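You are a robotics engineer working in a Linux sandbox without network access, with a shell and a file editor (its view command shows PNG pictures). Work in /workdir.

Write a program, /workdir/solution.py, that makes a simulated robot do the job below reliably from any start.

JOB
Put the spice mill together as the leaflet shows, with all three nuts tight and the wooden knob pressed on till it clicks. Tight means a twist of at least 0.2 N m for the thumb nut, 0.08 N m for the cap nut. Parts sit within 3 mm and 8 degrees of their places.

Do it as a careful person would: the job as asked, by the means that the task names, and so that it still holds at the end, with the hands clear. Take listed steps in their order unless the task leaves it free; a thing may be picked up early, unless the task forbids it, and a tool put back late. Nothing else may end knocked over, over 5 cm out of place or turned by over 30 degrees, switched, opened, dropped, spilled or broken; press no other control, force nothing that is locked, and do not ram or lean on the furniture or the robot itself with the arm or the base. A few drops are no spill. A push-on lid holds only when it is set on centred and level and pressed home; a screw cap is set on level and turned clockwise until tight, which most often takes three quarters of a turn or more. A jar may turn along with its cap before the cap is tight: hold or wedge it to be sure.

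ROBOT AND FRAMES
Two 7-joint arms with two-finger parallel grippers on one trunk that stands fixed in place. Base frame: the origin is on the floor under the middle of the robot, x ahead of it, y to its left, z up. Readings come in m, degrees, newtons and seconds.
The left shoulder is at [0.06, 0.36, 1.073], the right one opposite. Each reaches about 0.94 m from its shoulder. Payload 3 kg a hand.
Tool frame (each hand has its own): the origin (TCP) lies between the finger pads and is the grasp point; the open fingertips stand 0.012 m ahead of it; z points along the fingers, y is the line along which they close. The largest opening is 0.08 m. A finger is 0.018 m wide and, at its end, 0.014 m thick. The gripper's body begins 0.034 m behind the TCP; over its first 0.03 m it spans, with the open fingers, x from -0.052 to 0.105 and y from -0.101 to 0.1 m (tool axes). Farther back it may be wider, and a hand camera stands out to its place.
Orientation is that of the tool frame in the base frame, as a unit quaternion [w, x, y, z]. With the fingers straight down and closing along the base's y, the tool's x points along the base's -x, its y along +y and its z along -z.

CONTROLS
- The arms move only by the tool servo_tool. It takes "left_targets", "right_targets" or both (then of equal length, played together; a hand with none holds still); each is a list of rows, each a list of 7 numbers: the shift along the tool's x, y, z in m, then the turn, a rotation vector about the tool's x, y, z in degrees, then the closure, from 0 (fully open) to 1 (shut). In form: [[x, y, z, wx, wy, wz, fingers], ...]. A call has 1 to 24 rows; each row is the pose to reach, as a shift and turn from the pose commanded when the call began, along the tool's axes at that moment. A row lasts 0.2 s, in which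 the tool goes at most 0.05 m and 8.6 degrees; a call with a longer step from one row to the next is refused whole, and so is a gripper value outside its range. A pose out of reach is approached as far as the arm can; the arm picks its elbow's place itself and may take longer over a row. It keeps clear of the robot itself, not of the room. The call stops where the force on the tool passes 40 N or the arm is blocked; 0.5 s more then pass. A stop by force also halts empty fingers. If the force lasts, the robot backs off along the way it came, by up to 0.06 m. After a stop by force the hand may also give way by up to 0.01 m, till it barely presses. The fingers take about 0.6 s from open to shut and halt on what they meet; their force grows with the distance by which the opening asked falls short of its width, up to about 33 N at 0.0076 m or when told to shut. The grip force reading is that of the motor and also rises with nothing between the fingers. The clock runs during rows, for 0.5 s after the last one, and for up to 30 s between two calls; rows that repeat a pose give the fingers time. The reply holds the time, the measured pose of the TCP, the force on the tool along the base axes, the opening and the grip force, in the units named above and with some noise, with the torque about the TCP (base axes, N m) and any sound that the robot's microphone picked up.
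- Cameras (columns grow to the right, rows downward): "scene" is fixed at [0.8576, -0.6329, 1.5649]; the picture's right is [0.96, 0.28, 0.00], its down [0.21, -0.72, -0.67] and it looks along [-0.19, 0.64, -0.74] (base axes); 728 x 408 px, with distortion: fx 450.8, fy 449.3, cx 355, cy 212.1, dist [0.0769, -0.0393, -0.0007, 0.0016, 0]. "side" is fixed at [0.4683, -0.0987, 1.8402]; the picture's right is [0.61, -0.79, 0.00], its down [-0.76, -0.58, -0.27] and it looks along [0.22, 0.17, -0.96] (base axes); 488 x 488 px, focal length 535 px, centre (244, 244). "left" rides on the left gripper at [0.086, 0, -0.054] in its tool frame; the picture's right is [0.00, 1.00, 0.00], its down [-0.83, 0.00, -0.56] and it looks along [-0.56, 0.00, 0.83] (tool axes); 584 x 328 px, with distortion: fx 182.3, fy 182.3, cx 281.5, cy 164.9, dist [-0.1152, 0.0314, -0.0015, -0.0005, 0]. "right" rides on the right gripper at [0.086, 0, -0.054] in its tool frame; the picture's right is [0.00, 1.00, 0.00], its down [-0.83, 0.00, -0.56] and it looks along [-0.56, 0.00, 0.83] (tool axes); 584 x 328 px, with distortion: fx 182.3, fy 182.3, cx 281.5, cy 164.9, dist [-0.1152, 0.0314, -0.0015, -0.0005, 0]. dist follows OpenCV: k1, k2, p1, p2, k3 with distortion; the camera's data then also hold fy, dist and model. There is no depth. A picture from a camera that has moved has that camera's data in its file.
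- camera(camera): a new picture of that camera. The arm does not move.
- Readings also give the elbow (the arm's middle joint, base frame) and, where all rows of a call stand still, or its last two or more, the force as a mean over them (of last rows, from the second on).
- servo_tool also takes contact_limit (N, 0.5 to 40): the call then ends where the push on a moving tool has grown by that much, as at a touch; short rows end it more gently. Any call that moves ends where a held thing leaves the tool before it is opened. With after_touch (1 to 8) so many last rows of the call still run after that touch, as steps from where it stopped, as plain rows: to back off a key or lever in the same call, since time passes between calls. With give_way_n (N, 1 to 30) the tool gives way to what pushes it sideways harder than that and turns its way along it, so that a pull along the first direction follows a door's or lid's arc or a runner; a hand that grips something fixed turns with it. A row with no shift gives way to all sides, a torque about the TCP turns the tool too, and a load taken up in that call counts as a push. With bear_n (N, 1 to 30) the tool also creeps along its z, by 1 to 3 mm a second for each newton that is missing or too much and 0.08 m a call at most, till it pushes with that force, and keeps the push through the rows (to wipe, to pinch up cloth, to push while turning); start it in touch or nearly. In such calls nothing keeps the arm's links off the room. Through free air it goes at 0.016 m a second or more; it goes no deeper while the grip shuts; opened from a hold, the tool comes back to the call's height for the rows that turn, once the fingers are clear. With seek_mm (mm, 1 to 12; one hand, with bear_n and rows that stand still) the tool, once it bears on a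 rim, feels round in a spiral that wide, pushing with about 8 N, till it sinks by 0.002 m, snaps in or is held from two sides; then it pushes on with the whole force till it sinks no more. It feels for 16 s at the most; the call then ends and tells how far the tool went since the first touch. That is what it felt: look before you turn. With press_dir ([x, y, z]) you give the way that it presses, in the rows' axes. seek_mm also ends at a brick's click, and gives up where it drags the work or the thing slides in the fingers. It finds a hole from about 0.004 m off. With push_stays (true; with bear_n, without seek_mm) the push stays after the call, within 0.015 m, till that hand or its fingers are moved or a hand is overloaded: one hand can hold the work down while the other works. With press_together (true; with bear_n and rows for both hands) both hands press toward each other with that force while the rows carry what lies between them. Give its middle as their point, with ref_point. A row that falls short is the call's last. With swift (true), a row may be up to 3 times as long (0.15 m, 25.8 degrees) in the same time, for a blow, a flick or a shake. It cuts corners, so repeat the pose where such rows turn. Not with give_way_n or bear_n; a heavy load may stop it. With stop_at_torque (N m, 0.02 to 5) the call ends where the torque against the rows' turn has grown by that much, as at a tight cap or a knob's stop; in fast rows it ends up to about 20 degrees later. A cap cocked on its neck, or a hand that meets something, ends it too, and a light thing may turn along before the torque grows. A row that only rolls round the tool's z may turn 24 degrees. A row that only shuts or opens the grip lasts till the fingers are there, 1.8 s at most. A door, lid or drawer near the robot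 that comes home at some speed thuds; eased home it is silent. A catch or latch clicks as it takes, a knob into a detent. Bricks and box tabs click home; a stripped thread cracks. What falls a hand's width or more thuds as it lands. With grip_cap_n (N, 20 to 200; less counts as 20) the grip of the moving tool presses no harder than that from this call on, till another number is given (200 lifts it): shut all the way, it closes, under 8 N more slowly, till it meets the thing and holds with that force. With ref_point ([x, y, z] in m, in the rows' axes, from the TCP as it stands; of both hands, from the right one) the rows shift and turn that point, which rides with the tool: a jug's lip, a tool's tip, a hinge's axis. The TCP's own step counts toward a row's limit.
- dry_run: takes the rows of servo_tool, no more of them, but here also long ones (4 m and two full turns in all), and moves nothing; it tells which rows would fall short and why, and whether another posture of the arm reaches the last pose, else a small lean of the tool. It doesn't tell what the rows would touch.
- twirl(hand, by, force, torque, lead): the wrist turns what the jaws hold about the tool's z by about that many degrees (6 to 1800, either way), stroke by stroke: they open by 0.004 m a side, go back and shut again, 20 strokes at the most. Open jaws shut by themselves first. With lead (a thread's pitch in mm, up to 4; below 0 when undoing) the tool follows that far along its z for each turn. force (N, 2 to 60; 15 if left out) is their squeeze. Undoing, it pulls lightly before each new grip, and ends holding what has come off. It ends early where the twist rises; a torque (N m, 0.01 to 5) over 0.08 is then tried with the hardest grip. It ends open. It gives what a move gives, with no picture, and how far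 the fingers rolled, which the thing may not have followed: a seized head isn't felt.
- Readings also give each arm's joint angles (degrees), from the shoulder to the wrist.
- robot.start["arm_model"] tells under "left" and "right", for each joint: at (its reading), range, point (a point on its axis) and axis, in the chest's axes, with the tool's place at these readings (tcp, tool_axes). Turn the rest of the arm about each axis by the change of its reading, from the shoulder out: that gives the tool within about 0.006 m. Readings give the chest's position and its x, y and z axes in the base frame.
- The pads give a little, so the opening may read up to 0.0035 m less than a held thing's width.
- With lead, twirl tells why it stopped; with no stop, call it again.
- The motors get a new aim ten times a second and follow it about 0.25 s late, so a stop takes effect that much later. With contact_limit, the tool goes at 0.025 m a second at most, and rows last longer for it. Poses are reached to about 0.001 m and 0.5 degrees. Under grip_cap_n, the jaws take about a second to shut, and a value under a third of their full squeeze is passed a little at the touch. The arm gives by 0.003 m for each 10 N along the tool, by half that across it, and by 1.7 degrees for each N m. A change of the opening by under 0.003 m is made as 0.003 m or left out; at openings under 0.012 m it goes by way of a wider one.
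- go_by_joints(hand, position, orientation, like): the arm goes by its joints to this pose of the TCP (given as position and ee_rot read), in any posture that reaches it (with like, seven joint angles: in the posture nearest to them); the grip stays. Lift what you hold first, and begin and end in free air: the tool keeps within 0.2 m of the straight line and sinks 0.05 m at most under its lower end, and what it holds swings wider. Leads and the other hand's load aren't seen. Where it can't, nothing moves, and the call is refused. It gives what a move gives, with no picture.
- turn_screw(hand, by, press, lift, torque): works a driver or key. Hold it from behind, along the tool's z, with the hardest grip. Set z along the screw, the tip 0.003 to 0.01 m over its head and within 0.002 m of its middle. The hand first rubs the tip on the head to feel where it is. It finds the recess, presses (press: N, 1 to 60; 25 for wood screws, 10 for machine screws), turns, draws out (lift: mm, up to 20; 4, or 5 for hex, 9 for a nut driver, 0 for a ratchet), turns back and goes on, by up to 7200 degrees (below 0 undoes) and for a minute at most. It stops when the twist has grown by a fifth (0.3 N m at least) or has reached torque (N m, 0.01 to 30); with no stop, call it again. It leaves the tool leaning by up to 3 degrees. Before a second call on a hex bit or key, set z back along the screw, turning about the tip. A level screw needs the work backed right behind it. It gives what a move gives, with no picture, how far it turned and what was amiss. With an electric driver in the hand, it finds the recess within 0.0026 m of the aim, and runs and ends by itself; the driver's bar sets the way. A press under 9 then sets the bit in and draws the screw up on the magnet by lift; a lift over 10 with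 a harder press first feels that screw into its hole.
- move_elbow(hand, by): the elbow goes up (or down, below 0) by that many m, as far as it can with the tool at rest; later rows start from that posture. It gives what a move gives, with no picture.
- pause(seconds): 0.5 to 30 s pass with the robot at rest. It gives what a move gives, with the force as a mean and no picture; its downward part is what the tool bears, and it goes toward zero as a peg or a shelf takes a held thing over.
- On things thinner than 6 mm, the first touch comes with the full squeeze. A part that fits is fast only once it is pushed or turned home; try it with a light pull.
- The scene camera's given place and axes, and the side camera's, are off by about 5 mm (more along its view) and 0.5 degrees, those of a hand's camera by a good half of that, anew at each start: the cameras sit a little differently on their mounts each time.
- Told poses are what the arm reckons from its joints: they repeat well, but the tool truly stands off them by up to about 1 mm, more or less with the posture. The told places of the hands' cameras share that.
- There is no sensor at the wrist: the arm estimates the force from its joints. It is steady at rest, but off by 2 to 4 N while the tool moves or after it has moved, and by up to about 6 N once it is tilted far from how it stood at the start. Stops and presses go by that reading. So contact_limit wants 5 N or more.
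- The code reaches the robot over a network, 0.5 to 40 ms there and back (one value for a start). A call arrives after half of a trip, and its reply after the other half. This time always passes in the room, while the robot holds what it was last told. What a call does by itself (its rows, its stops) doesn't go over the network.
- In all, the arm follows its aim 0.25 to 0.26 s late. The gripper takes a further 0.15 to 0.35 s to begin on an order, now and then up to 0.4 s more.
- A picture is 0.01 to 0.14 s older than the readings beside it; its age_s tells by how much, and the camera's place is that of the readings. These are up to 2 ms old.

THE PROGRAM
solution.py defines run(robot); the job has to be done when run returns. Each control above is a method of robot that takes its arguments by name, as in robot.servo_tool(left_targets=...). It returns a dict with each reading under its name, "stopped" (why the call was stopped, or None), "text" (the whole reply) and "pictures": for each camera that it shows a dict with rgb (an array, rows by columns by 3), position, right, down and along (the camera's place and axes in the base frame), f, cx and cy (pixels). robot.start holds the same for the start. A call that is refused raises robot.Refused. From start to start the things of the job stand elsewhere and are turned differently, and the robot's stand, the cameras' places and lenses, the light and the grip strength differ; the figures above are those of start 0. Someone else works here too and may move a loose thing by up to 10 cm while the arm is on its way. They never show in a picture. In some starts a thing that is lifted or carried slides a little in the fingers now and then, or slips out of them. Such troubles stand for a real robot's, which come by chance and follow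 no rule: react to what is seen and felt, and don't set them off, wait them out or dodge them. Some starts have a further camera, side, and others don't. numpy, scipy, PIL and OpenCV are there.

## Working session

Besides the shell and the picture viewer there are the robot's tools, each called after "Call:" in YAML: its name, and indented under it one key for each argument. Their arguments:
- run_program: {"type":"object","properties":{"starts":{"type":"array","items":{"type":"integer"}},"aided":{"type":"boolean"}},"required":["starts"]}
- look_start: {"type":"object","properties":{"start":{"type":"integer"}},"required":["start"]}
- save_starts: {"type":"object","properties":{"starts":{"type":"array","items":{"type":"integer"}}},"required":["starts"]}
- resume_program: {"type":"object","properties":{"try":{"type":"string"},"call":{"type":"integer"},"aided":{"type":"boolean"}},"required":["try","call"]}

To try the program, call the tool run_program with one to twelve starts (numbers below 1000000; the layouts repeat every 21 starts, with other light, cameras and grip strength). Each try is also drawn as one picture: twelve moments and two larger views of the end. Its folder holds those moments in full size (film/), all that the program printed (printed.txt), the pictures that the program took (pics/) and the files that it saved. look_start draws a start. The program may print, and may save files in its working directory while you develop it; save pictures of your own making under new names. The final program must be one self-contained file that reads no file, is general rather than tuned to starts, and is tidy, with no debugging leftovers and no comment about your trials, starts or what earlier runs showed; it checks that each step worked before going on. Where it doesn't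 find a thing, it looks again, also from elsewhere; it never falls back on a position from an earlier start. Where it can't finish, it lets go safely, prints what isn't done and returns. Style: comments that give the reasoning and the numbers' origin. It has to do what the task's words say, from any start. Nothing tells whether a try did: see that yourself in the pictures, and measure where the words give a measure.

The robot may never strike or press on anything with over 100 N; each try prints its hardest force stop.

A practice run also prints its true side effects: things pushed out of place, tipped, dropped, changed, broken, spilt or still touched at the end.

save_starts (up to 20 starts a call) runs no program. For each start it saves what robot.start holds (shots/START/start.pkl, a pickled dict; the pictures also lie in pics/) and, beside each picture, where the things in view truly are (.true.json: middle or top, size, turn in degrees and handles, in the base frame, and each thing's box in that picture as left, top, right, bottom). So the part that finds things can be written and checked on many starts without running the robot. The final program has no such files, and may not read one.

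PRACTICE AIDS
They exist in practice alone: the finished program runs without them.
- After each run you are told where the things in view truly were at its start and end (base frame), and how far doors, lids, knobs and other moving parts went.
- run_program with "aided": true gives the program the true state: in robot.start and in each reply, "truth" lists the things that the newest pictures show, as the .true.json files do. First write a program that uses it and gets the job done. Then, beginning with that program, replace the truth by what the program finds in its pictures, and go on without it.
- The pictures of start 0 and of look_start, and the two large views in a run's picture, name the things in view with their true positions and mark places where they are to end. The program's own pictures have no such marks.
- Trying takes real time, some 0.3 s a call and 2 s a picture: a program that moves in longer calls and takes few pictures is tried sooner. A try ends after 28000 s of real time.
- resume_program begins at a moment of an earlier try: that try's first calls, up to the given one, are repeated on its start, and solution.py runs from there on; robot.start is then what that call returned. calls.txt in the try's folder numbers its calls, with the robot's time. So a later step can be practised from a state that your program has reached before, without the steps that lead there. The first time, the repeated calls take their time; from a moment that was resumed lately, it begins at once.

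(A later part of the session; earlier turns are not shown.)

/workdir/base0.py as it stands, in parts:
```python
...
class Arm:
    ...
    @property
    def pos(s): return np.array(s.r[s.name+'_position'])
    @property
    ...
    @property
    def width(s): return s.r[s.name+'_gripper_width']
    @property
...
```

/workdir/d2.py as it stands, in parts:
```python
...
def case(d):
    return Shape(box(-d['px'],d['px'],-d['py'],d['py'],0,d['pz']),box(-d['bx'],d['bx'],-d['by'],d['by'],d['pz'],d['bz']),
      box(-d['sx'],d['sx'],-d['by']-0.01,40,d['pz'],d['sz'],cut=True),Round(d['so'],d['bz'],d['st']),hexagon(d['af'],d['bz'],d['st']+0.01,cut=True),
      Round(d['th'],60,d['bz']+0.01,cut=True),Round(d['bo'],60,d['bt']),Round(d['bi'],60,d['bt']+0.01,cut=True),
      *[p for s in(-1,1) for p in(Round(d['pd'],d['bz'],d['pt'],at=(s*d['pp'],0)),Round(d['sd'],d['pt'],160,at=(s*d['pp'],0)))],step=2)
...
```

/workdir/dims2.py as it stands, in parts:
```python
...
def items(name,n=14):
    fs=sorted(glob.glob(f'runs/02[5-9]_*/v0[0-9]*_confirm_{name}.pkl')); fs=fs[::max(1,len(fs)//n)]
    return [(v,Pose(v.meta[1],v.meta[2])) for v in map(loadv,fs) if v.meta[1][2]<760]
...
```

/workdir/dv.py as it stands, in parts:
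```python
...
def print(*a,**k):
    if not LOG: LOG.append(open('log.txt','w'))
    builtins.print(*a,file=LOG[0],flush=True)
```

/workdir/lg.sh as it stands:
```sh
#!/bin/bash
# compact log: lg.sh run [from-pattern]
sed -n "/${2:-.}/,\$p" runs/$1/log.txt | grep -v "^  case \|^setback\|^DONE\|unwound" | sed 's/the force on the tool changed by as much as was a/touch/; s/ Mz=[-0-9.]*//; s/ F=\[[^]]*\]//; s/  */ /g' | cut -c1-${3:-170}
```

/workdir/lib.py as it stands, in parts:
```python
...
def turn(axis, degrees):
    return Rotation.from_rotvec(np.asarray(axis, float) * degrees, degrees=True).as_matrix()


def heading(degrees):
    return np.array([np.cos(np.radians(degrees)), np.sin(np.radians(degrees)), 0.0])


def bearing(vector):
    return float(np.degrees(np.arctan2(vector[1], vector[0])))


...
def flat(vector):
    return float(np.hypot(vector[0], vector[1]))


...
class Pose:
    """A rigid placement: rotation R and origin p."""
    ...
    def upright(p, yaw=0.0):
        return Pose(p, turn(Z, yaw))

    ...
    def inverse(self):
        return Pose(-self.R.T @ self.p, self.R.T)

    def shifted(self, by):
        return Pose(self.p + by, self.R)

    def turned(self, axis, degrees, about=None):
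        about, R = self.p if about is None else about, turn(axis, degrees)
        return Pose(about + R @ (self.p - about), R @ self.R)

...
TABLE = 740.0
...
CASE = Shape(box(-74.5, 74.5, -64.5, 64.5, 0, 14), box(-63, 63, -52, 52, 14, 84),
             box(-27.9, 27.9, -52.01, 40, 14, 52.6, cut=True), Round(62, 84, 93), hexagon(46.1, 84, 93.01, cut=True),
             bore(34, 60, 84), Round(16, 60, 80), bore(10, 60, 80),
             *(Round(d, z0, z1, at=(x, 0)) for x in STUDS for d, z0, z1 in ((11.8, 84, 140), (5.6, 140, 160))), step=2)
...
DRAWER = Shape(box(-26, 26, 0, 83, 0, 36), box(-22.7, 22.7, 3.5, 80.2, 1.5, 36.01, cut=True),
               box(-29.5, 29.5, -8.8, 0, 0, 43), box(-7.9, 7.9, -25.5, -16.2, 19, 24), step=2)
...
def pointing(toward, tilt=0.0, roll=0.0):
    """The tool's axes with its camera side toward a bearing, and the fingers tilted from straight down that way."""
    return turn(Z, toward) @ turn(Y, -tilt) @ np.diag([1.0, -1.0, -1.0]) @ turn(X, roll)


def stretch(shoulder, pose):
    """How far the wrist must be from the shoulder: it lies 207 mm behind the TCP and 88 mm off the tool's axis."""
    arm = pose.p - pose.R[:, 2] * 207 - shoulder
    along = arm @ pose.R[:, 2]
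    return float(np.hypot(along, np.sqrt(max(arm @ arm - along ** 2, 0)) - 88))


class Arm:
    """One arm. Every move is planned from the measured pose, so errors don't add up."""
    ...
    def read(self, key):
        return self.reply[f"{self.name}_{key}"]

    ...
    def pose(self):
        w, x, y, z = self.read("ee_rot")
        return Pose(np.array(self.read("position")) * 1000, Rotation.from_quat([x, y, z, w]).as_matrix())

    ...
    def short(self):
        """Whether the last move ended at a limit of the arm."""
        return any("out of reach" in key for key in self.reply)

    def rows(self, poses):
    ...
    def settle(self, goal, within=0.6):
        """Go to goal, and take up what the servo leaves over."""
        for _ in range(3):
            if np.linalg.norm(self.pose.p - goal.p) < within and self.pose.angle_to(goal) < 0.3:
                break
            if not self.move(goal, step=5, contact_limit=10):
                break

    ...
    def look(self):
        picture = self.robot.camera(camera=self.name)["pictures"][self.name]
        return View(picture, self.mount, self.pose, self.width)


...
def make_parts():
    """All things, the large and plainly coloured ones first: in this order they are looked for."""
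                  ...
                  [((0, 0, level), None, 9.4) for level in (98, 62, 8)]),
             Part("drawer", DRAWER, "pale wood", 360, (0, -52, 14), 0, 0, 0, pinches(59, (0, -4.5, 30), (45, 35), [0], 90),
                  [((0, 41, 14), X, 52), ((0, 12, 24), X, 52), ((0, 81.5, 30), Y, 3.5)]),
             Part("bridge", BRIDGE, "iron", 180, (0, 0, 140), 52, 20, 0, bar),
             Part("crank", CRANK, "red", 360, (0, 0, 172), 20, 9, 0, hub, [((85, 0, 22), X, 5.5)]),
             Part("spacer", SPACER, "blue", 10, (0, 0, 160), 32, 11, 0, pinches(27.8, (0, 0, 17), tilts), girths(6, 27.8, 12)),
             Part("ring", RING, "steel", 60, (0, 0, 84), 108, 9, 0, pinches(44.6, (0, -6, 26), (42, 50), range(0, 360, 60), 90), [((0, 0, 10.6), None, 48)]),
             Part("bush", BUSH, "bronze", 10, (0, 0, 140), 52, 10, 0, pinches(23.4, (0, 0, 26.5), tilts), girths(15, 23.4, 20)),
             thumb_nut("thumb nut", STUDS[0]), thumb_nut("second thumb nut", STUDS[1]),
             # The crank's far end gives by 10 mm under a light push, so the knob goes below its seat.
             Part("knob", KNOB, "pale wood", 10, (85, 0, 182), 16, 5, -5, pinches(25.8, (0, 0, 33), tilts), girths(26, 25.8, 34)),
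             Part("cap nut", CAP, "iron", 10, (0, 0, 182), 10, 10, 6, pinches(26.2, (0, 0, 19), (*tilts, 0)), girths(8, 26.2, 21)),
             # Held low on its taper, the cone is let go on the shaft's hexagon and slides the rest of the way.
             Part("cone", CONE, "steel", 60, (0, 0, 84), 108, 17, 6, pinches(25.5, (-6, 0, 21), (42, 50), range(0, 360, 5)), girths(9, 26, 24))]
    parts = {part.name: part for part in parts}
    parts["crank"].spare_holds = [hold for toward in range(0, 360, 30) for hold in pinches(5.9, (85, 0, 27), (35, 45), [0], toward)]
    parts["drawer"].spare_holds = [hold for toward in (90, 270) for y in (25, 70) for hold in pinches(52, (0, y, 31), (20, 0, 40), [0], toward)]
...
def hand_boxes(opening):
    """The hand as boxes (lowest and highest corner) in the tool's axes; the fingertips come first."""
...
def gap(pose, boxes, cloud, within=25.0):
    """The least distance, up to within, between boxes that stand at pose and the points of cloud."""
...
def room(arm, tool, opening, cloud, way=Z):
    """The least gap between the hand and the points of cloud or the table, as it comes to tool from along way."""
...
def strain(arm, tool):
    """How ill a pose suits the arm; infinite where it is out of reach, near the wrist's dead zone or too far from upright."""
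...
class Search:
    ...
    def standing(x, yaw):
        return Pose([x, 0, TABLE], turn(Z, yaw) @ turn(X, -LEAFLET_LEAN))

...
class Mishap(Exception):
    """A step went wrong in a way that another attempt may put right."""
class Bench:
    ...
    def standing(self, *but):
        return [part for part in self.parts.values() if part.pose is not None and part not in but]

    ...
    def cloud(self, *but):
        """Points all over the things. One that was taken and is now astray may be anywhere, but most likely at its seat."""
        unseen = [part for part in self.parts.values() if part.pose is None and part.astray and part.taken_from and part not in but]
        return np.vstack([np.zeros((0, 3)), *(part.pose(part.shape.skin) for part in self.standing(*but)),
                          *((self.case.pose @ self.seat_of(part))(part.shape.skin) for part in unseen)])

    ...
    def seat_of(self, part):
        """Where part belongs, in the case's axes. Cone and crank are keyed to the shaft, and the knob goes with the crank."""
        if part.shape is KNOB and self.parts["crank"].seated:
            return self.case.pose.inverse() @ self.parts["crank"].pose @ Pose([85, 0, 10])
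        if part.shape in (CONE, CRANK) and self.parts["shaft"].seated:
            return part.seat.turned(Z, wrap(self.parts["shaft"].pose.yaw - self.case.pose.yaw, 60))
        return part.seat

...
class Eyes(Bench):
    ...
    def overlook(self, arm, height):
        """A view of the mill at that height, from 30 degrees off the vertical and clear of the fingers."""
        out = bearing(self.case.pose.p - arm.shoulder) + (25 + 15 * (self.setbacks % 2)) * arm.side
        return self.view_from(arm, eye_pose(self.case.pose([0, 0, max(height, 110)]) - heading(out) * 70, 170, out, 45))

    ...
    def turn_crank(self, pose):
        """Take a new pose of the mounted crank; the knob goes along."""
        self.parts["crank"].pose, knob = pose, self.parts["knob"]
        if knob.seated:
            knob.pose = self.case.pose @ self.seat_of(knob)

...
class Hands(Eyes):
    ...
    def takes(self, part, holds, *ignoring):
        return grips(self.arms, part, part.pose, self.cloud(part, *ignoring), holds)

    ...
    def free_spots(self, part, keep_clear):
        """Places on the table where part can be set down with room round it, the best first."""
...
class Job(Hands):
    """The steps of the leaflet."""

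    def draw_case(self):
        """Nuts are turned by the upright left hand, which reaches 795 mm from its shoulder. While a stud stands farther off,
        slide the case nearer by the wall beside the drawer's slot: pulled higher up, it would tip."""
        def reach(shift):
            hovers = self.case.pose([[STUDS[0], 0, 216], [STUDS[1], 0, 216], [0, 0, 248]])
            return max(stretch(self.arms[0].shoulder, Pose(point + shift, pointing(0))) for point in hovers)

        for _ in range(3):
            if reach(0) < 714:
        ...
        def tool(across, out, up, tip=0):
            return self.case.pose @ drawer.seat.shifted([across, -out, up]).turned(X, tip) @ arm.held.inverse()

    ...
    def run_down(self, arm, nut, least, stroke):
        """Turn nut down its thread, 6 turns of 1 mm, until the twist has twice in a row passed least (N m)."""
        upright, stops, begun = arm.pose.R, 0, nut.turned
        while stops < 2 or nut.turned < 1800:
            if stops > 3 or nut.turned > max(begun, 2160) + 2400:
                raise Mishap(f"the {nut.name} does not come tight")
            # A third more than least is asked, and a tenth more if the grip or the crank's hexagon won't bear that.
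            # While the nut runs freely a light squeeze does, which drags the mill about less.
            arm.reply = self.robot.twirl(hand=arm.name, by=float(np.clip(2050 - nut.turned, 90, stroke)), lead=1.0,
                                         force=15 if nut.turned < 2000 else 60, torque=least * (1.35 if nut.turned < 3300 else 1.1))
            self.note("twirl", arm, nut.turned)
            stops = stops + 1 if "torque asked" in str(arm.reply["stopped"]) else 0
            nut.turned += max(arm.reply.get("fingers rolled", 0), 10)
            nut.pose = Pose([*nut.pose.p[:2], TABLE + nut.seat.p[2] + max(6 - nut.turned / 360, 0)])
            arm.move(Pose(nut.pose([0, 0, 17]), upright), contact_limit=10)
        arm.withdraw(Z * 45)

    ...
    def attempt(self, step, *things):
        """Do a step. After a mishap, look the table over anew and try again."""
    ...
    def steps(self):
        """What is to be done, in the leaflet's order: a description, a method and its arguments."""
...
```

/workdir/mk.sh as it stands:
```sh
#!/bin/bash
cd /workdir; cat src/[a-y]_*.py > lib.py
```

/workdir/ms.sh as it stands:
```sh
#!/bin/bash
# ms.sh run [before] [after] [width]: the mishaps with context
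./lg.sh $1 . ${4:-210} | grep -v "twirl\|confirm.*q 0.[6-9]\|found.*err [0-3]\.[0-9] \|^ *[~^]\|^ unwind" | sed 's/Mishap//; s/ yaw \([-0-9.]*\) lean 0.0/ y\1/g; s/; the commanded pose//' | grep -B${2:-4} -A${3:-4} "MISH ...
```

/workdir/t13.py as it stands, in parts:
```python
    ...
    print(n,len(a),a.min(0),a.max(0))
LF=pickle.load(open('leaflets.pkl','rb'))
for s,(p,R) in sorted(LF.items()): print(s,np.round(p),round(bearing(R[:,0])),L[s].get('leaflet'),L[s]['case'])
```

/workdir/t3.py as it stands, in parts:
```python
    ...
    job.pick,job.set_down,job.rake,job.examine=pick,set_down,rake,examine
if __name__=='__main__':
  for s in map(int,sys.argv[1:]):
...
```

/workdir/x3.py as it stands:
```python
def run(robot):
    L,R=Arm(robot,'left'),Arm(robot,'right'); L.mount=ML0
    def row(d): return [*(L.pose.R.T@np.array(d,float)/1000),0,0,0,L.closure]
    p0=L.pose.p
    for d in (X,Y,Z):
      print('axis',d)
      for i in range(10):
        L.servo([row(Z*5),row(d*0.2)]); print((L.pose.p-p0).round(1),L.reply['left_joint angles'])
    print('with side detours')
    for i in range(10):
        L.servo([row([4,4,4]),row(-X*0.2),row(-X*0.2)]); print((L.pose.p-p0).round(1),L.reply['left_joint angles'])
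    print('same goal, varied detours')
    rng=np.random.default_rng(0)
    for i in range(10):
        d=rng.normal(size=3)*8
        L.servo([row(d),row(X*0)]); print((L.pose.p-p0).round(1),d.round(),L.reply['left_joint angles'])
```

```bash
cd /workdir && cat > t14.py <<'E'
import glob,pickle,numpy as np,re,os
for d in sorted(glob.glob('runs/03[1-4]*')+glob.glob('runs/02*')):
    fs=sorted(glob.glob(d+'/v*_truth.pkl'))
    if not fs: continue
    s=int(d.split('start')[1])%21
    L=pickle.load(open('layouts.pkl','rb'))[s]
    prev={n:np.array(v[:2]) for n,v in L.items()}
    out=[]
    for f in fs:
        T=pickle.load(open(f,'rb'))
        for n,(p,R,raw) in T.items():
            if 'thumb' in n or n not in prev: continue
            if np.hypot(*(p[:2]-prev[n]))>15 and p[2]<750 and n!='case':
                out.append(f"{os.path.basename(f)[:4]} {n} {prev[n].round()}->{p[:2].round()} d{np.hypot(*(p[:2]-prev[n])):.0f} yaw{np.degrees(np.arctan2(R[1,0],R[0,0]))-L[n][2]:.0f} t{raw['tilt']}")
            prev[n]=p[:2]
    if out: print(d[5:],'; '.join(out))
E
python t14.py
```

```text
031_start4 v077 ring [636. 344.]->[668. 216.] d132 yaw155 t90; v077 crank [653.   3.]->[ 678. -100.] d106 yaw-21 t0; v152 hopper [904. 304.]->[914. 268.] d37 yaw-8 t0; v239 spacer [ 761. -155.]->[651. 180.] d353 yaw10 t0; v295 crank [ 678. -100.]->[702. -60.] d46 yaw-95 t0
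033_start21 v078 hopper [918. 339.]->[691. 532.] d298 yaw98 t180; v128 hopper [691. 532.]->[650. 340.] d196 yaw28 t75
033_start24 v101 shaft [858. 214.]->[785. 343.] d148 yaw39 t66; v101 cone [739. 315.]->[762. 330.] d27 yaw23 t67
033_start34 v111 bridge [ 855. -119.]->[ 816. -173.] d67 yaw-1 t0; v111 bush [749. -92.]->[691. -60.] d66 yaw9 t0; v111 spacer [ 795. -157.]->[ 671. -140.] d125 yaw-10 t0
033_start40 v103 ring [691. 317.]->[605. 293.] d89 yaw62 t180
033_start41 v090 cone [774.  83.]->[651. 160.] d145 yaw31 t0
034_start45 v090 spacer [782. -83.]->[629. 179.] d303 yaw-41 t0
034_start49 v125 bridge [ 848. -106.]->[631. 240.] d408 yaw-1 t0; v222 crank [608.  35.]->[607.  59.] d24 yaw-4 t0
034_start54 v170 holder [807. 235.]->[777. 223.] d32 yaw-4 t0
034_start55 v053 hopper [777. 404.]->[856. 424.] d81 yaw-1 t0; v123 bridge [ 855. -119.]->[ 825. -127.] d31 yaw0 t0; v123 bush [749. -92.]->[690. -61.] d67 yaw-10 t0; v123 spacer [ 795. -157.]->[ 670. -141.] d126 yaw-9 t0
034_start56 v186 spacer [ 781. -177.]->[631. 180.] d387 yaw31 t0
034_start57 v072 ring [682. 351.]->[680. 330.] d21 yaw-27 t0
034_start60 v098 bridge [ 851. -103.]->[ 818. -102.] d33 yaw1 t0; v098 spacer [769. -85.]->[691. -80.] d78 yaw1 t0
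```

```bash
cd /workdir && cat > sim.py <<'E'
# offline kinematic sim: real planning and sequencing, perfect-ish perception
import sys,types,glob,time,pickle,traceback,os
os.environ['OMP_NUM_THREADS']='1'; os.environ['OPENBLAS_NUM_THREADS']='1'
exec(open('lib.py').read())
LAY=pickle.load(open('layouts.pkl','rb')); LF=pickle.load(open('leaflets.pkl','rb'))
START=pickle.load(open('shots/0/start.pkl','rb')); START={k:v for k,v in START.items() if k!='pictures'}
PARTS=make_parts()
def show(P): return f"({P.p[0]:.0f},{P.p[1]:.0f}) y{P.yaw:.0f}"+(f" lean{P.lean:.0f}" if P.lean>5 else '')
def foot(n,P): return P(PARTS[n].shape.skin[::3])[:,:2]
def gapto(W,n,P):
    oth=np.vstack([foot(m,Q) for m,Q in W.items() if m!=n and m!='shaft'])
    return cKDTree(oth).query(foot(n,P))[0].min()
def layout(s,rng):
    if s<21:
        L=LAY[s]; W={n:Pose.upright([v[0],v[1],TABLE],v[2]) for n,v in L.items()}
        W.setdefault('holder',W['shaft']); W['leaflet']=Pose(*LF.get(s,LF[6]))
    else:
        W={'leaflet':Pose(*LF[rng.choice(list(LF))])}
        for n in ['case','shaft','drawer','hopper','bridge','crank','ring','cone','bush','spacer','thumb nut','second thumb nut','cap nut','knob']:
            a=np.array([LAY[k][n] for k in LAY]); m='holder' if n=='shaft' else n
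            for k in range(3000):
                v=rng.uniform(a.min(0),a.max(0)); P=Pose.upright([v[0],v[1],TABLE],v[2])
                if n=='case' and gapto(W,m,P)>8 or gapto(W,m,P)>22-k/200: break
            W[m]=P
    W['shaft']=W['holder'].shifted(Z*7); return W
class Refused(Exception): pass
class Robot:
    Refused=Refused
    def __init__(self,W,log):
        self.start=START; self.W=W; self.log=log; self.P={}; self.w={'left':80,'right':80}; self.att={}; self.t=0; self.hits=set()
        for n in self.w:
            w,x,y,z=START[n+'_ee_rot']; self.P[n]=Pose(np.array(START[n+'_position'])*1000,Rotation.from_quat([x,y,z,w]).as_matrix())
    def reply(self,**k):
        r={'stopped':None,'t':self.t,'heard':'snap',**k}
        for n,P in self.P.items():
            x,y,z,w=Rotation.from_matrix(P.R).as_quat()
            r.update({n+'_position':P.p/1000,n+'_ee_rot':[w,x,y,z],n+'_gripper_width':self.w[n]/1000,n+'_joint angles':[0,20,0,90,0,50,0]})
        return r
    def servo_tool(self,left_targets=None,right_targets=None,**o):
        n='left' if left_targets else 'right'; rows=left_targets or right_targets; P0=self.P[n]; sh=np.array([60,360*(1 if n=='left' else -1),1073.])
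        self.t+=0.5+0.2*len(rows)
        for r in rows:
            P=P0@Pose(np.array(r[:3])*1000,Rotation.from_rotvec(r[3:6],degrees=True).as_matrix())
            if stretch(sh,P)>722: self.log.append(f'<short {traceback.extract_stack()[-7].name}>'); return self.reply(**{'out of reach':1})
            self.P[n]=P
        if n in self.att:
            m,H=self.att[n]; new=self.P[n]@H
            if m=='case': self.move_case(new)
            else: self.W[m]=new
        want=80*(1-rows[-1][6])
        if n in self.att and want>self.w[n]+1: self.drop(self.att.pop(n)[0]); self.w[n]=want
        elif n not in self.att:
            self.w[n]=want
            fn=[f.name for f in traceback.extract_stack()]
            if want<1 and 'fingers' in fn and ('pick' in fn or fn[-4]=='draw_case' or fn[-4]=='aim'):
                m=self.job.target if 'pick' in fn else 'case' if fn[-4]=='draw_case' else 'crank'
                self.att[n]=(m,self.P[n].inverse()@self.W[m]); self.w[n]=self.job.tw if 'pick' in fn else 30
        if 'rake' in [f.name for f in traceback.extract_stack()][-6:] and o.get('contact_limit') and self.P[n].p[2]<TABLE+25:
            B=self.W['bridge']; out=B.R[:,1]*np.sign(B.R[0,1]); over=(self.P[n].p-B.p)@out-18
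            if -200<over<0: self.W['bridge']=B.shifted(out*over)
        return self.reply()
    def move_case(self,new):
        new=Pose.upright([*new.p[:2],TABLE],new.yaw); self.W['case']=new
    def drop(self,m):
        P=self.W[m]; part=PARTS[m]
        if m=='case': return
        if P(part.shape.points)[:,2].min()<TABLE+12 and not (m in('shaft','drawer') and P.p[2]>TABLE+5 and P.lean<5):
            best=max(((rest,k) for rest in part.rests for k in range(0,360,part.period)),key=lambda o:max((o[0].R[2]@turn(Z,o[1])*s)@P.R[2] for s in (1,-1)[:1+part.reversible]))[0]
            yaw=P.yaw if best.lean<5 else bearing(P.R[:,2])-bearing(best.R[:,2]) if best.lean<175 else 0
            self.W[m]=Pose.upright([*P(part.shape.middle)[:2],TABLE],yaw)@best
    def dry_run(self,**k): return {}
    def pause(self,seconds): return self.reply()
    def go_by_joints(self,hand,position,orientation,like=None):
        w,x,y,z=orientation; self.P[hand]=Pose(np.array(position)*1000,Rotation.from_quat([x,y,z,w]).as_matrix()); return self.reply()
    def twirl(self,hand,by,**k): return self.reply(**{'fingers rolled':2300,'stopped':'torque asked'})
class Sim(Job):
    def noisy(self,n,s=0.6,a=1.0):
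        P=self.robot.W[n]; return P.shifted([*self.rng.normal(0,s,2),0]).turned(Z,self.rng.normal(0,a)*(PARTS[n].period>10))
    def note(self,what,*x):
        L=self.robot.log
        if what=='plan' and x[1] is None and self.verbose: L.append(f'[no plan {x[0].name} {show(x[0].pose)}]')
        if what=='plan' and x[1] is not None and x[1].cost>11: L.append(f'[{x[0].name} cost {x[1].cost:.0f}]')
        if what=='mishap':
            L.append(f'!{x[0]}')
            if not isinstance(x[0],Mishap): L.append(traceback.format_exc())
            elif self.setbacks>=2 or self.verbose>1: pickle.dump({n:(P.p,P.R) for n,P in self.robot.W.items()},open(f'tmp/fail_{self.tag}.pkl','wb')); raise KeyboardInterrupt
        if what=='rake': L.append(f'(rake {x[1]} c{x[2]:.0f})')
        if what=='draw': L.append(f'(draw {flat(x[1]):.0f} c{x[2]:.0f})')
    def survey(self):
        for n,p in self.parts.items():
            if not p.seated: p.pose=self.noisy(n,0.6,15 if n=='cone' else 1) if n!='leaflet' else self.robot.W[n]; p.astray=False
        self.ground=self.ground or self.find_ground()
    def find_ground(self): return Delaunay(self.cloud(self.parts["leaflet"])[::20, :2])
    def examine(self,part,near): part.pose=self.noisy(part.name); part.astray=False
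    def confirm(self,arm,part,reach):
        if part.seated: return
        if flat(self.robot.W[part.name].p-part.pose.p)>max(reach,3)+6: raise Mishap(f'{part.name} moved')
        part.pose=self.noisy(part.name,0.3,0.3)
    def see_case(self,view,reach=3,hiding=()): self.move_case(self.noisy('case',0.2,0.1))
    def see_crank(self,*a): self.turn_crank(Pose.upright(self.parts['crank'].pose.p,self.robot.W['crank'].yaw))
    def sight(self,arm): pass
    def gauge(self,*a): pass
    def inspect(self,arm,part,least):
        self.overlook(arm,part.seat.p[2]); part.pose=Pose.upright((self.case.pose@self.seat_of(part)).p,part.pose.yaw); part.seated=True; self.robot.W[part.name]=part.pose
    def set_aside(self,part,*a,**k):
        b=part.pose; r=Job.set_aside(self,part,*a,**k); self.robot.log.append(f'({part.name}>{show(part.pose)})'); return r
    def pick(self,part,plan):
        self.target,self.tw=part.name,plan.width; W=self.robot.W; rng=self.rng
        if part.name in self.shove:
            self.shove.remove(part.name); n='holder' if part.name=='shaft' else part.name
            for _ in range(200):
                P=W[n].shifted(heading(rng.uniform(0,360))*rng.uniform(30,100)).turned(Z,rng.normal(0,3))
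                f=foot(n,P)
                if gapto(W,n,P)>10 and f[:,0].min()>560 and -410<f[:,1].min() and f[:,1].max()<540 and max(stretch(a.shoulder,Pose(P.p,pointing(0,35))) for a in self.arms)>0:
                    self.robot.log.append(f'<{n} {show(W[n])} shoved {show(P)}>'); W[n]=P
                    if n=='holder': W['shaft']=P.shifted(Z*7)
                    break
        return Job.pick(self,part,plan)
Arm.look=lambda s:None
def one(s,seed,shoves,verbose=0,W=None):
    rng=np.random.default_rng([s,seed]); log=[]; W=W or layout(s,rng); rb=Robot(W,log); job=Sim(rb); rb.job=job; job.rng=rng; job.verbose=verbose; job.tag=f'{s}_{seed}'
    job.shove=list(rng.choice([n for n in PARTS if PARTS[n].holds],shoves,replace=False)); t0=time.time(); ok='FAIL'
    try:
        for st in job.steps():
            if not job.attempt(*st[1:]): break
        else: ok='ok'
    except KeyboardInterrupt: ok=f'FAIL at {st[0]}'
    return f"{s}/{seed} {ok} {time.time()-t0:.0f}s "+' '.join(log)
_p=print
def print(*a,**k): pass
if __name__=='__main__':
    seed,shoves=int(sys.argv[1]),int(sys.argv[2])
    for s in sys.argv[3:]: _p(one(int(s),seed,shoves,int(os.environ.get('V',0))),flush=True)
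E
./mk.sh; (V=1 timeout 550 python sim.py 0 0 3 0 1 2 4 6 7 8 9 10 > o1.txt 2>&1 &  V=1 timeout 550 python sim.py 0 0 5 11 12 13 14 15 16 17 18 19 20 > o2.txt 2>&1; wait); cat o1.txt o2.txt
```

```text
3/0 FAIL at mount the bridge 10s [no plan bridge (881,-144) y-89] (spacer>(630,180) y-118) (rake 50 c5) !bridge moved [no plan bridge (882,-145) y-89] (rake 50 c5) !bridge moved [no plan bridge (881,-145) y-90] (rake 50 c5) !bridge moved
0/0 ok 27s 
1/0 ok 28s (crank>(622,221) y-79)
2/0 ok 26s 
4/0 FAIL at mount the bridge 19s (crank>(677,-99) y-100) (draw 27 c0) [no plan bridge (838,-153) y-75] (spacer>(630,180) y-65) (bush>(670,260) y-87) (thumb nut>(730,-220) y-138) (rake 30 c2) !bridge moved [no plan bridge (837,-152) y-75] (rake 30 c2) !bridge moved [no plan bridge (837,-152) y-75] (rake 30 c2) !bridge moved
6/0 FAIL at mount the bridge 10s [no plan bridge (858,-99) y-101] (rake 20 c7) !bridge moved [no plan bridge (857,-99) y-105] (bush>(630,120) y-74) (rake 20 c4) !bridge moved [no plan bridge (857,-100) y-103] (rake 20 c4) !bridge moved
7/0 FAIL at mount the bridge 13s (drawer>(605,226) y-60) (draw 21 c0) [no plan bridge (848,-107) y-94] (bush>(730,-40) y-108) (rake 20 c3) !bridge moved [no plan bridge (848,-107) y-93] (rake 20 c3) !bridge moved [no plan bridge (849,-107) y-94] (rake 20 c3) !bridge moved
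8/0 ok 31s (bush>(630,-20) y-74)
9/0 ok 28s 
10/0 ok 34s (crank>(666,-141) y-152) (draw 27 c0)
5/0 FAIL at slide the drawer in 1s [no plan crank (588,-26) y-85] !the crank could not be moved [no plan crank (589,-25) y-84] !the crank could not be moved [no plan crank (590,-26) y-85] !the crank could not be moved
11/0 ok 28s (draw 27 c2)
12/0 ok 62s [no plan cone (755,332) y-108] (cone>(630,240) y-117) [no plan bridge (830,-133) y-95] (bridge>(790,-120) y145) [no plan bush (874,-36) y-125] (bush>(690,-160) y145)
13/0 FAIL at mount the bridge 19s (draw 9 c2) [no plan cone (815,323) y-99] (hopper>(650,260) y-88) [cone cost 13] [no plan bridge (855,-119) y-77] (spacer>(670,-140) y-93) (bush>(690,-60) y-70) (rake 50 c4) !bridge moved [no plan bridge (855,-118) y-75] (rake 50 c4) !bridge moved [no plan bridge (854,-119) y-75] (rake 50 c4) !bridge moved
14/0 ok 27s 
15/0 ok 35s (draw 24 c1) [no plan bridge (818,-114) y-94] (bridge>(630,240) y-134)
16/0 FAIL at mount the bridge 12s (draw 39 c1) [no plan bridge (848,-149) y-83] (second thumb nut>(790,-280) y-81) (rake 30 c2) !bridge moved [no plan bridge (848,-148) y-84] (rake 30 c2) !bridge moved [no plan bridge (848,-149) y-82] (rake 30 c2) !bridge moved
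17/0 ok 26s 
18/0 FAIL at mount the bridge 14s (drawer>(622,253) y-76) (draw 12 cinf) [no plan bridge (851,-102) y-92] (spacer>(690,-80) y-64) (rake 50 c3) !bridge moved [no plan bridge (852,-103) y-90] (rake 50 c3) !bridge moved [no plan bridge (851,-103) y-90] (rake 50 c3) !bridge moved
19/0 ok 33s (draw 36 c1) [no plan bridge (830,-117) y-98] (bridge>(670,260) y-138)
20/0 FAIL at mount the bridge 11s [no plan cone (850,278) y-82] (cone>(790,360) y-22) [no plan bridge (830,-149) y-70] (rake 20 c2) !bridge moved [no plan bridge (831,-149) y-70] (rake 20 c2) !bridge moved [no plan bridge (830,-149) y-71] (rake 20 c2) !bridge moved
```

```bash
cd /workdir && sed -i "s/if 'rake' in \[f.name for f in traceback.extract_stack()\]\[-6:\] and/if 'rake' in [f.name for f in traceback.extract_stack()][-9:] and/" sim.py && cat > t15.py <<'E'
exec(open('sim.py').read().split("if __name__")[0]); print=_p
def mk(s,W=None):
    rng=np.random.default_rng([s,0]); log=[]; W=W or layout(s,rng); rb=Robot(W,log); job=Sim(rb); rb.job=job; job.rng=rng; job.verbose=1; job.shove=[]; job.tag='x'; job.survey(); return job
def blockers(job,arm,tool,opening,*but,way=Z):
    return {p.name:round(r,1) for p in job.standing(*but) if (r:=room(arm,tool,opening,p.pose(p.shape.skin),way))<7}, round(strain(arm,tool),1)
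E
cat > t16.py <<'E'
exec(open('t15.py').read())
job=mk(3); bar=job.parts['bridge']; bar.pose=Pose.upright([880.4,-143.8,740],91.5); job.parts['spacer'].pose=None
out = bar.pose.R[:, 1] * np.sign(bar.pose.R[0, 1]); arm=job.arms[1]
for tilt,along in itertools.product((25,35,45),(0,-12,12)):
    sin, cos = np.sin(np.radians(tilt)), np.cos(np.radians(tilt))
    touch = Pose(bar.pose(X * along) + out * (13 + 8 * sin / cos + 9 * cos - 12 * sin) + Z * (2 + 9 * sin + 12 * cos), pointing(bearing(out), tilt))
    print(tilt,along,[blockers(job,arm,touch.shifted(out*d),60,bar) for d in (8,-25,-50)],round(stretch(arm.shoulder,touch.shifted(out*8))))
job=mk(5); c=job.parts['crank']
print(len(job.takes(c,c.holds)),len(job.takes(c,c.spare_holds)))
case=job.case.pose; drawer=job.parts['drawer']
kc=np.vstack([(case @ drawer.seat.shifted(-Y * out))(DRAWER.skin) for out in (120, 92, 52)])
print(job.free_spots(c,kc))
for (arm,hold),costs in job.takes(c,[*c.holds,*c.spare_holds]).items(): print(arm.name,hold.width,round(180-hold.tool.lean),{k:round(v,1) for k,v in costs.items()})
E
python t16.py
```

```text
25 0 [({'leaflet': 0.0}, inf), ({}, 0.8), ({}, 0.0)] 729
25 -12 [({}, inf), ({}, 0.5), ({}, 0.0)] 726
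25 12 [({'leaflet': 0.0}, inf), ({}, 1.1), ({}, 0.0)] 732
35 0 [({'leaflet': 0.9}, 2.4), ({}, np.float64(1.0)), ({}, np.float64(1.3))] 713
35 -12 [({}, 2.1), ({}, np.float64(1.1)), ({}, np.float64(1.4))] 711
35 12 [({'leaflet': 0.9}, inf), ({}, np.float64(0.9)), ({'bush': 6.2}, np.float64(1.2))] 716
45 0 [({'leaflet': 1.4}, np.float64(2.7)), ({}, np.float64(1.1)), ({}, np.float64(1.1))] 706
45 -12 [({}, np.float64(2.6)), ({}, np.float64(1.2)), ({}, np.float64(1.1))] 703
45 12 [({'leaflet': 1.4}, np.float64(2.9)), ({}, np.float64(1.0)), ({'bush': 3.4}, np.float64(1.0))] 709
27 35
[]
left 23.4 10 {-30: 4.4, 30: 0.6, 150: 1.4, 210: 2.4}
left 23.4 0 {-30: 4.4, 30: 0.6, 150: 1.4, 210: 2.4}
left 23.4 20 {-30: 4.4, 30: np.float64(2.3), 150: 1.4, 210: 2.4}
left 23.4 30 {-30: 4.4, 30: np.float64(4.0), 150: 1.4, 210: 2.4}
left 23.4 40 {30: np.float64(5.4), 150: 1.4}
left 23.4 10 {-30: 4.4, 30: 0.6, 150: 1.4, 210: 2.4}
left 23.4 20 {-30: 4.4, 30: 0.6, 150: 1.4, 210: np.float64(4.2)}
left 25.5 10 {180: 1.9}
left 25.5 0 {180: 1.9}
left 25.5 20 {180: 1.9}
left 25.5 30 {180: 1.9}
left 25.5 40 {180: 1.9}
left 25.5 10 {180: 1.9}
left 25.5 20 {180: np.float64(2.6)}
left 5.9 35 {0: np.float64(3.7)}
left 5.9 45 {0: np.float64(5.0)}
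left 5.9 35 {0: np.float64(1.1)}
left 5.9 45 {0: np.float64(1.8)}
left 5.9 35 {0: 0.5}
left 5.9 45 {0: 0.5}
left 5.9 35 {0: 1.0}
left 5.9 45 {0: 1.0}
left 5.9 35 {0: 1.5}
left 5.9 45 {0: 4.3}
left 5.9 35 {0: 4.0}
left 5.9 45 {0: 4.1}
left 5.9 35 {0: 4.5}
left 5.9 45 {0: 4.5}
right 23.4 10 {-30: 2.2, 30: 1.2, 150: np.float64(0.9), 210: 4.2}
right 23.4 0 {-30: 2.2, 30: 1.2, 150: 0.8, 210: 4.2}
right 23.4 20 {-30: 2.2, 30: 1.2, 150: np.float64(2.6), 210: 4.2}
right 23.4 30 {-30: 2.2, 30: 1.2, 150: np.float64(4.2), 210: 4.2}
right 23.4 40 {30: 1.2, 150: np.float64(6.3), 210: 4.2}
right 23.4 10 {-30: np.float64(2.3), 30: 1.2, 150: 0.8, 210: 4.2}
right 23.4 20 {-30: np.float64(4.0), 30: 1.2, 150: 0.8, 210: 4.2}
right 25.5 10 {0: 1.7}
right 25.5 0 {0: 1.7}
right 25.5 20 {0: 1.7}
right 25.5 30 {0: 1.7}
right 25.5 10 {0: 1.7}
right 25.5 20 {0: np.float64(2.0)}
right 5.9 35 {0: 1.6}
right 5.9 45 {0: 1.6}
right 5.9 35 {0: 1.1}
right 5.9 45 {0: 1.1}
right 5.9 35 {0: 0.6}
right 5.9 45 {0: np.float64(1.0)}
right 5.9 35 {0: np.float64(2.0)}
right 5.9 45 {0: np.float64(4.0)}
right 5.9 35 {0: np.float64(4.9)}
right 5.9 45 {0: np.float64(7.5)}
right 5.9 35 {0: np.float64(5.9)}
right 5.9 45 {0: np.float64(6.7)}
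right 5.9 35 {0: 4.1}
right 5.9 45 {0: 9.0}
right 5.9 35 {0: 4.0}
right 5.9 35 {0: 3.1}
right 5.9 45 {0: 3.1}
right 5.9 35 {0: 2.6}
right 5.9 45 {0: 2.6}
right 5.9 35 {0: 2.1}
right 5.9 45 {0: 2.1}
```

```bash
cd /workdir && cat > t16.py <<'E'
exec(open('t15.py').read())
job=mk(18); job.parts['drawer'].pose=Pose.upright([622,253,740],-76)
case=job.case.pose; out=-case.R[:,1]; shift=heading(160)*12
for x in (-45.4,45.4):
  for tilt,depth in ((55, 8), (50, 6), (45, 3)):
    grip=Pose([x, depth - 52, 30.7], pointing(90, tilt))
    print(x,tilt,round(gap(grip, hand_boxes(56)[8:], CASE.skin),1),[[blockers(job,arm,(case@grip).shifted(by),56,job.case,way=out) for by in (0,shift)] for arm in job.arms])
print({n:show(p.pose) for n,p in job.parts.items()})
E
python t16.py; grep -n "draw" runs/034_start60/log.txt | head
```

```text
-45.4 55 10.1 [[({'drawer': 0.0}, np.float64(3.7)), ({'drawer': 0.3}, np.float64(4.0))], [({'drawer': 0.0}, 0.6), ({'drawer': 0.3}, 0.4)]]
-45.4 50 7.4 [[({'drawer': 0.0}, np.float64(2.9)), ({'drawer': 3.5}, np.float64(3.2))], [({'drawer': 0.0}, 0.6), ({'drawer': 3.5}, 0.4)]]
-45.4 45 1.2 [[({'drawer': 0.0}, np.float64(1.9)), ({'drawer': 6.6}, np.float64(2.2))], [({'drawer': 0.0}, 0.7), ({'drawer': 6.6}, 0.4)]]
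45.4 55 9.7 [[({'bush': 0.0}, np.float64(2.2)), ({'bush': 0.0}, np.float64(2.4))], [({'bush': 0.0}, 0.3), ({'bush': 0.0}, 0.4)]]
45.4 50 7.4 [[({'bush': 0.0}, np.float64(1.3)), ({'bush': 0.0}, np.float64(1.6))], [({'bush': 0.0}, 0.3), ({'bush': 0.0}, 0.4)]]
45.4 45 1.2 [[({'bush': 4.4}, np.float64(0.6)), ({'bush': 4.3}, np.float64(0.8))], [({'bush': 4.4}, 0.3), ({'bush': 4.3}, 0.4)]]
{'case': '(796,83) y-95', 'leaflet': '(900,52) y-92 lean30', 'hopper': '(928,364) y-74', 'holder': '(815,225) y-122', 'shaft': '(817,224) y-124', 'drawer': '(622,253) y-76', 'bridge': '(851,-102) y-92', 'crank': '(597,-44) y-85', 'spacer': '(769,-85) y-54', 'ring': '(723,395) y-65', 'bush': '(654,55) y-124', 'thumb nut': '(716,-273) y-69', 'second thumb nut': '(701,-329) y-86', 'knob': '(612,-208) y-127', 'cap nut': '(777,-215) y-91', 'cone': '(799,363) y-95'}
8:  found drawer 0.76 [617.2 172.9 740. ] yaw -117.3 lean 0.0[err 0.3 -0d tilt 0]
19:plan drawer at [617.2 172.9 740. ] yaw -117.3 lean 0.0: right cost 1.3 tilt 45->45 wind -27->13 goal [622.  253.7 740. ] yaw -77.3 lean 0.0 t=106
20:  #20 confirm drawer moved [ 0.2 -1.2] 0.1 lean 0 q 0.69
21:  #21 confirm drawer moved [-0.1  0. ] -0.1 lean 0 q 0.67
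22:  #22 confirm drawer moved [-0.2 -0. ] 0.2 lean 0 q 0.71
24:  draw t=91 p=[ 608.9  428.9 1088.6] F=[ 0.1  0.1 -1. ] Mz=0.10 w=80.0 g=0.0   [-11.28   4.1    0.  ] inf [-45.4 -44.   30.7] yaw 90.0 lean 125.0
26:  drawn t=172 p=[745.1 136.2 771.1] F=[ 3.4 -2.3  0.5] Mz=0.09 w=56.4 g=0.1   [-11.28   4.1    0.  ] [-11.8    3.64   0.4 ]
32:plan drawer at [623.4 253.5 740. ] yaw -77.6 lean 0.0: right cost 1.9 tilt 45->45 wind 12->-5 goal [720.8  92.8 754. ] yaw -95.2 lean 0.0 t=182
33:  #32 confirm drawer moved [-2.  -0.4] 0.3 lean 0 q 0.52
34:  #33 confirm drawer moved [1.7 1.1] -0.4 lean 0 q 0.58
```

```bash
cd /workdir && for r in 034_start55 034_start60 034_start49 033_start34; do echo == $r; grep -A4 "^  rake" runs/$r/log.txt | cut -c1-260; done
```

```text
== 034_start55
  rake t=462 p=[ 610.2 -429.7 1090.3] F=[ 0.7 -1.  -1.1] Mz=0.04 w=33.1 g=0.0   50 4.73
  #121 confirm bridge moved [-0.6 -0.2] 0.1 lean 0 q 0.94
MISHAP Mishap('the bridge could not be drawn nearer') ['t=503 p=[ 856.3 -132.   801.1] F=[ 2.7 -0.3  0.2] Mz=0.17 w=60.0 g=0.1  ']
setback: the bridge could not be drawn nearer
#123 survey t=538 cpu=77 {}
--
  rake t=525 p=[ 609.9 -429.9 1089.9] F=[ 2.  -0.6 -0.5] Mz=0.20 w=80.0 g=0.1   20 1.9
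  #136 confirm bridge moved [-0.5  0.2] 0.2 lean 0 q 0.96
  #137 confirm bridge moved [ 0.2 -0.7] 0.6 lean 0 q 0.88
plan bridge at [ 805.1 -132.8  740. ] yaw 105.6 lean 0.0: right cost 6.6 tilt 10->10 wind -74->62 goal [787.9  60.  880. ] yaw -117.7 lean 0.0 t=557
  #139 confirm bridge moved [0.1 0.4] -0.2 lean 0 q 0.89
== 034_start60
  rake t=238 p=[ 609.6 -430.1 1090. ] F=[-0.2  0.6  1.1] Mz=-0.08 w=35.7 g=0.1   50 3.34
  #96 confirm bridge moved [-0.4 -0.4] -0.3 lean 0 q 0.82
MISHAP Mishap('the bridge could not be drawn nearer') ['t=415 p=[ 844.5 -103.2  802.7] F=[-0.7  0.6  1.2] Mz=-0.11 w=59.7 g=0.0  ']
setback: the bridge could not be drawn nearer
#98 survey t=452 cpu=66 {}
== 034_start49
  rake t=387 p=[ 610.4 -430.9 1089.8] F=[-0.8  1.1  0.8] Mz=-0.19 w=79.5 g=0.0   20 3.39
  #116 confirm bridge moved [-1.   0.6] 0.2 lean 0 q 0.96
  #117 confirm bridge moved [-0.5 -0.2] 0.2 lean 0 q 0.87
plan bridge at [ 826.6 -104.   740. ] yaw 86.5 lean 0.0: None
plan bridge at [ 826.6 -104.   740. ] yaw 86.5 lean 0.0: right cost 6.7 tilt 20->20 wind -93->-93 goal [630. 240. 740.] yaw 86.5 lean 0.0 t=445
== 033_start34
  rake t=414 p=[690.7 -60.6 814.5] F=[ 0.   0.9 -2.6] Mz=0.03 w=28.6 g=0.1   50 3.54
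  #109 confirm bridge moved [ 8.  -7.3] -3.5 lean 0 q 0.20
MISHAP Mishap('the bridge is not where it was') ['t=420 p=[ 883.7 -124.   801.9] F=[-0.3 -0.4 -2. ] Mz=0.28 w=59.7 g=0.1  ']
setback: the bridge is not where it was
#111 survey t=456 cpu=56 {}
```

```bash
cd /workdir && ./ms.sh 034_start62 8 6 | head -60; ./ms.sh 034_start61 6 3 260 | head -50
```

```text
#1 survey t=40 cpu=1 {}
mount left [ 1.1 2.48 -1.57] [-0.14 -0.13 0.18] [773.7 83.8 740. ] y-100.5 0.91
mount right [-1.11 -0.28 2.67] [ 0.29 0.43 -0.23] [774.5 83.1 740. ] y-100.4 0.85
 #15 examined bush 0.62 [ 693.9 -104. 740. ] y0.0[err 1.1 0d tilt 0]
 truth case [774. 83. 740.] tilt 0 | in case [0. 0. 0.] 0
plan drawer at [609.7 242.4 740. ] y-103.6: right cost 2.5 tilt 45->45 wind -14->-10 goal [709.5 95. 754. ] y-100.4 t=137
MISHAP Refused('it found no way there; nothing moved') ['t=148 p=[ 685.1 -165.7 1068.9] w=74.9 g=0.1 ']
#26 survey t=181 cpu=55 {}
plan drawer at [609.5 242.9 740. ] y-103.6: right cost 2.5 tilt 45->45 wind -14->-11 goal [709.5 96.1 754. ] y-100.6 t=181
 #43 confirm drawer moved [ 1.2 -2. ] -0.3 lean 0 q 0.58
 #45 confirm drawer moved [0. 0.5] -0.6 lean 0 q 0.58
 grasped t=204 p=[606. 243.1 770.2] w=59.8 g=29.1 59
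 #47 sight drawer moved [0.7 0. 0. ] -0.6 q 0.56 | slid [-0.1 0. 1.1] q 0.54 w=59.8
--
 #62 sight shaft moved [0.3 0.2 0. ] 0.0 q 0.73 | slid [0.3 0.2 0.2] q 0.76 w=9.1
 shaft yaw -30.07 0.72
 insert t=266 p=[772.8 83.5 900.3] w=9.1 g=29.1 touch shaft -0.2 [0. 0. 0.] 0
 #67 inspect shaft high -0.4 lean 0 q 0.84
 truth shaft [774. 83. 800.] tilt 0 | in case [ 0. 0. 60.] 10
plan cone at [849.3 281.3 740. ] y31.3: None
plan cone at [849.3 281.3 740. ] y31.3: left cost 9.6 tilt 42->42 wind -34->26 goal [790. 360. 740.] y91.3 t=272
plan cone at [848.8 280.1 740. ] y45.3: None
MISHAP ('the cone could not be moved') ['t=281 p=[843.9 285.4 808.6] w=41.0 g=0.0 ']
#74 survey t=320 cpu=68 {}
plan cone at [849.5 281.1 740. ] y46.4: None
plan cone at [849.5 281.1 740. ] y46.4: left cost 9.6 tilt 42->42 wind -34->26 goal [790. 360. 740.] y106.4 t=320
 grasped t=338 p=[843.5 283.5 760.8] w=24.5 g=29.0 25.5
plan cone at [790.6 359.8 740. ] y106.4: left cost 4.3 tilt 42->42 wind 16->-0 goal [774.3 83.6 830. ] y89.7 t=350
 grasped t=366 p=[784. 359.1 761.1] w=24.2 g=29.0 25.5
 drawn t=133 p=[697.2 102.8 771.9] w=56.4 g=0.1 [-31.01 11.29 0. ] [-32.45 10.52 1.2 ]
 truth case [762. 88. 740.] tilt 0 | in case [0. 0. 0.] 0
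plan drawer at [676. 232.2 740. ] y-88.9: left cost 4.1 tilt 35->35 wind 1->30 goal [703.8 55.1 754. ] y-60.3 t=139
 grasped t=148 p=[672. 231.4 769.4] w=59.8 g=22.7 59
 !! left <genexpr><play<<genexpr><move<follow<go t=154 p=[656.8 144.8 959.6] w=59.8 g=22.9 {'left hand out of reach, approached as far as the arm can': 'row 4 (row 4: joint 5, 6 at its end (1 is at the shoulder); short by 0.009 m and 1.0 degrees)'} [61.2, 42.7
 !! left <genexpr><play<<genexpr><move<follow<go t=154 p=[656.2 144.6 962.3] w=59.8 g=23.2 {'left hand out of reach, approached as far as the arm can': 'row 1 (row 1: joint 5, 6 at its end (1 is at the shoulder); short by 0.02 m and 0.0 degrees)'} [61.4, 42.4,
MISHAP Refused('it found no way there; nothing moved') ["t=154 p=[656.2 144.6 962.3] w=59.8 g=23.2 {'left hand out of reach, approached as far as the arm can': 'row 1 (row 1: joint 5, 6 at its end (1 is at the shoulder); short by 0.02 m and 0.0 degrees)'}"]
 truth drawer [661.7 145.7 933. ] tilt 0 | in case [-100.1 -58. 193. ] -17
#33 survey t=203 cpu=45 {}
 #51 examined drawer 0.76 [675.5 231.2 740. ] y-89.0[err 1.6 -0d tilt 0]
```

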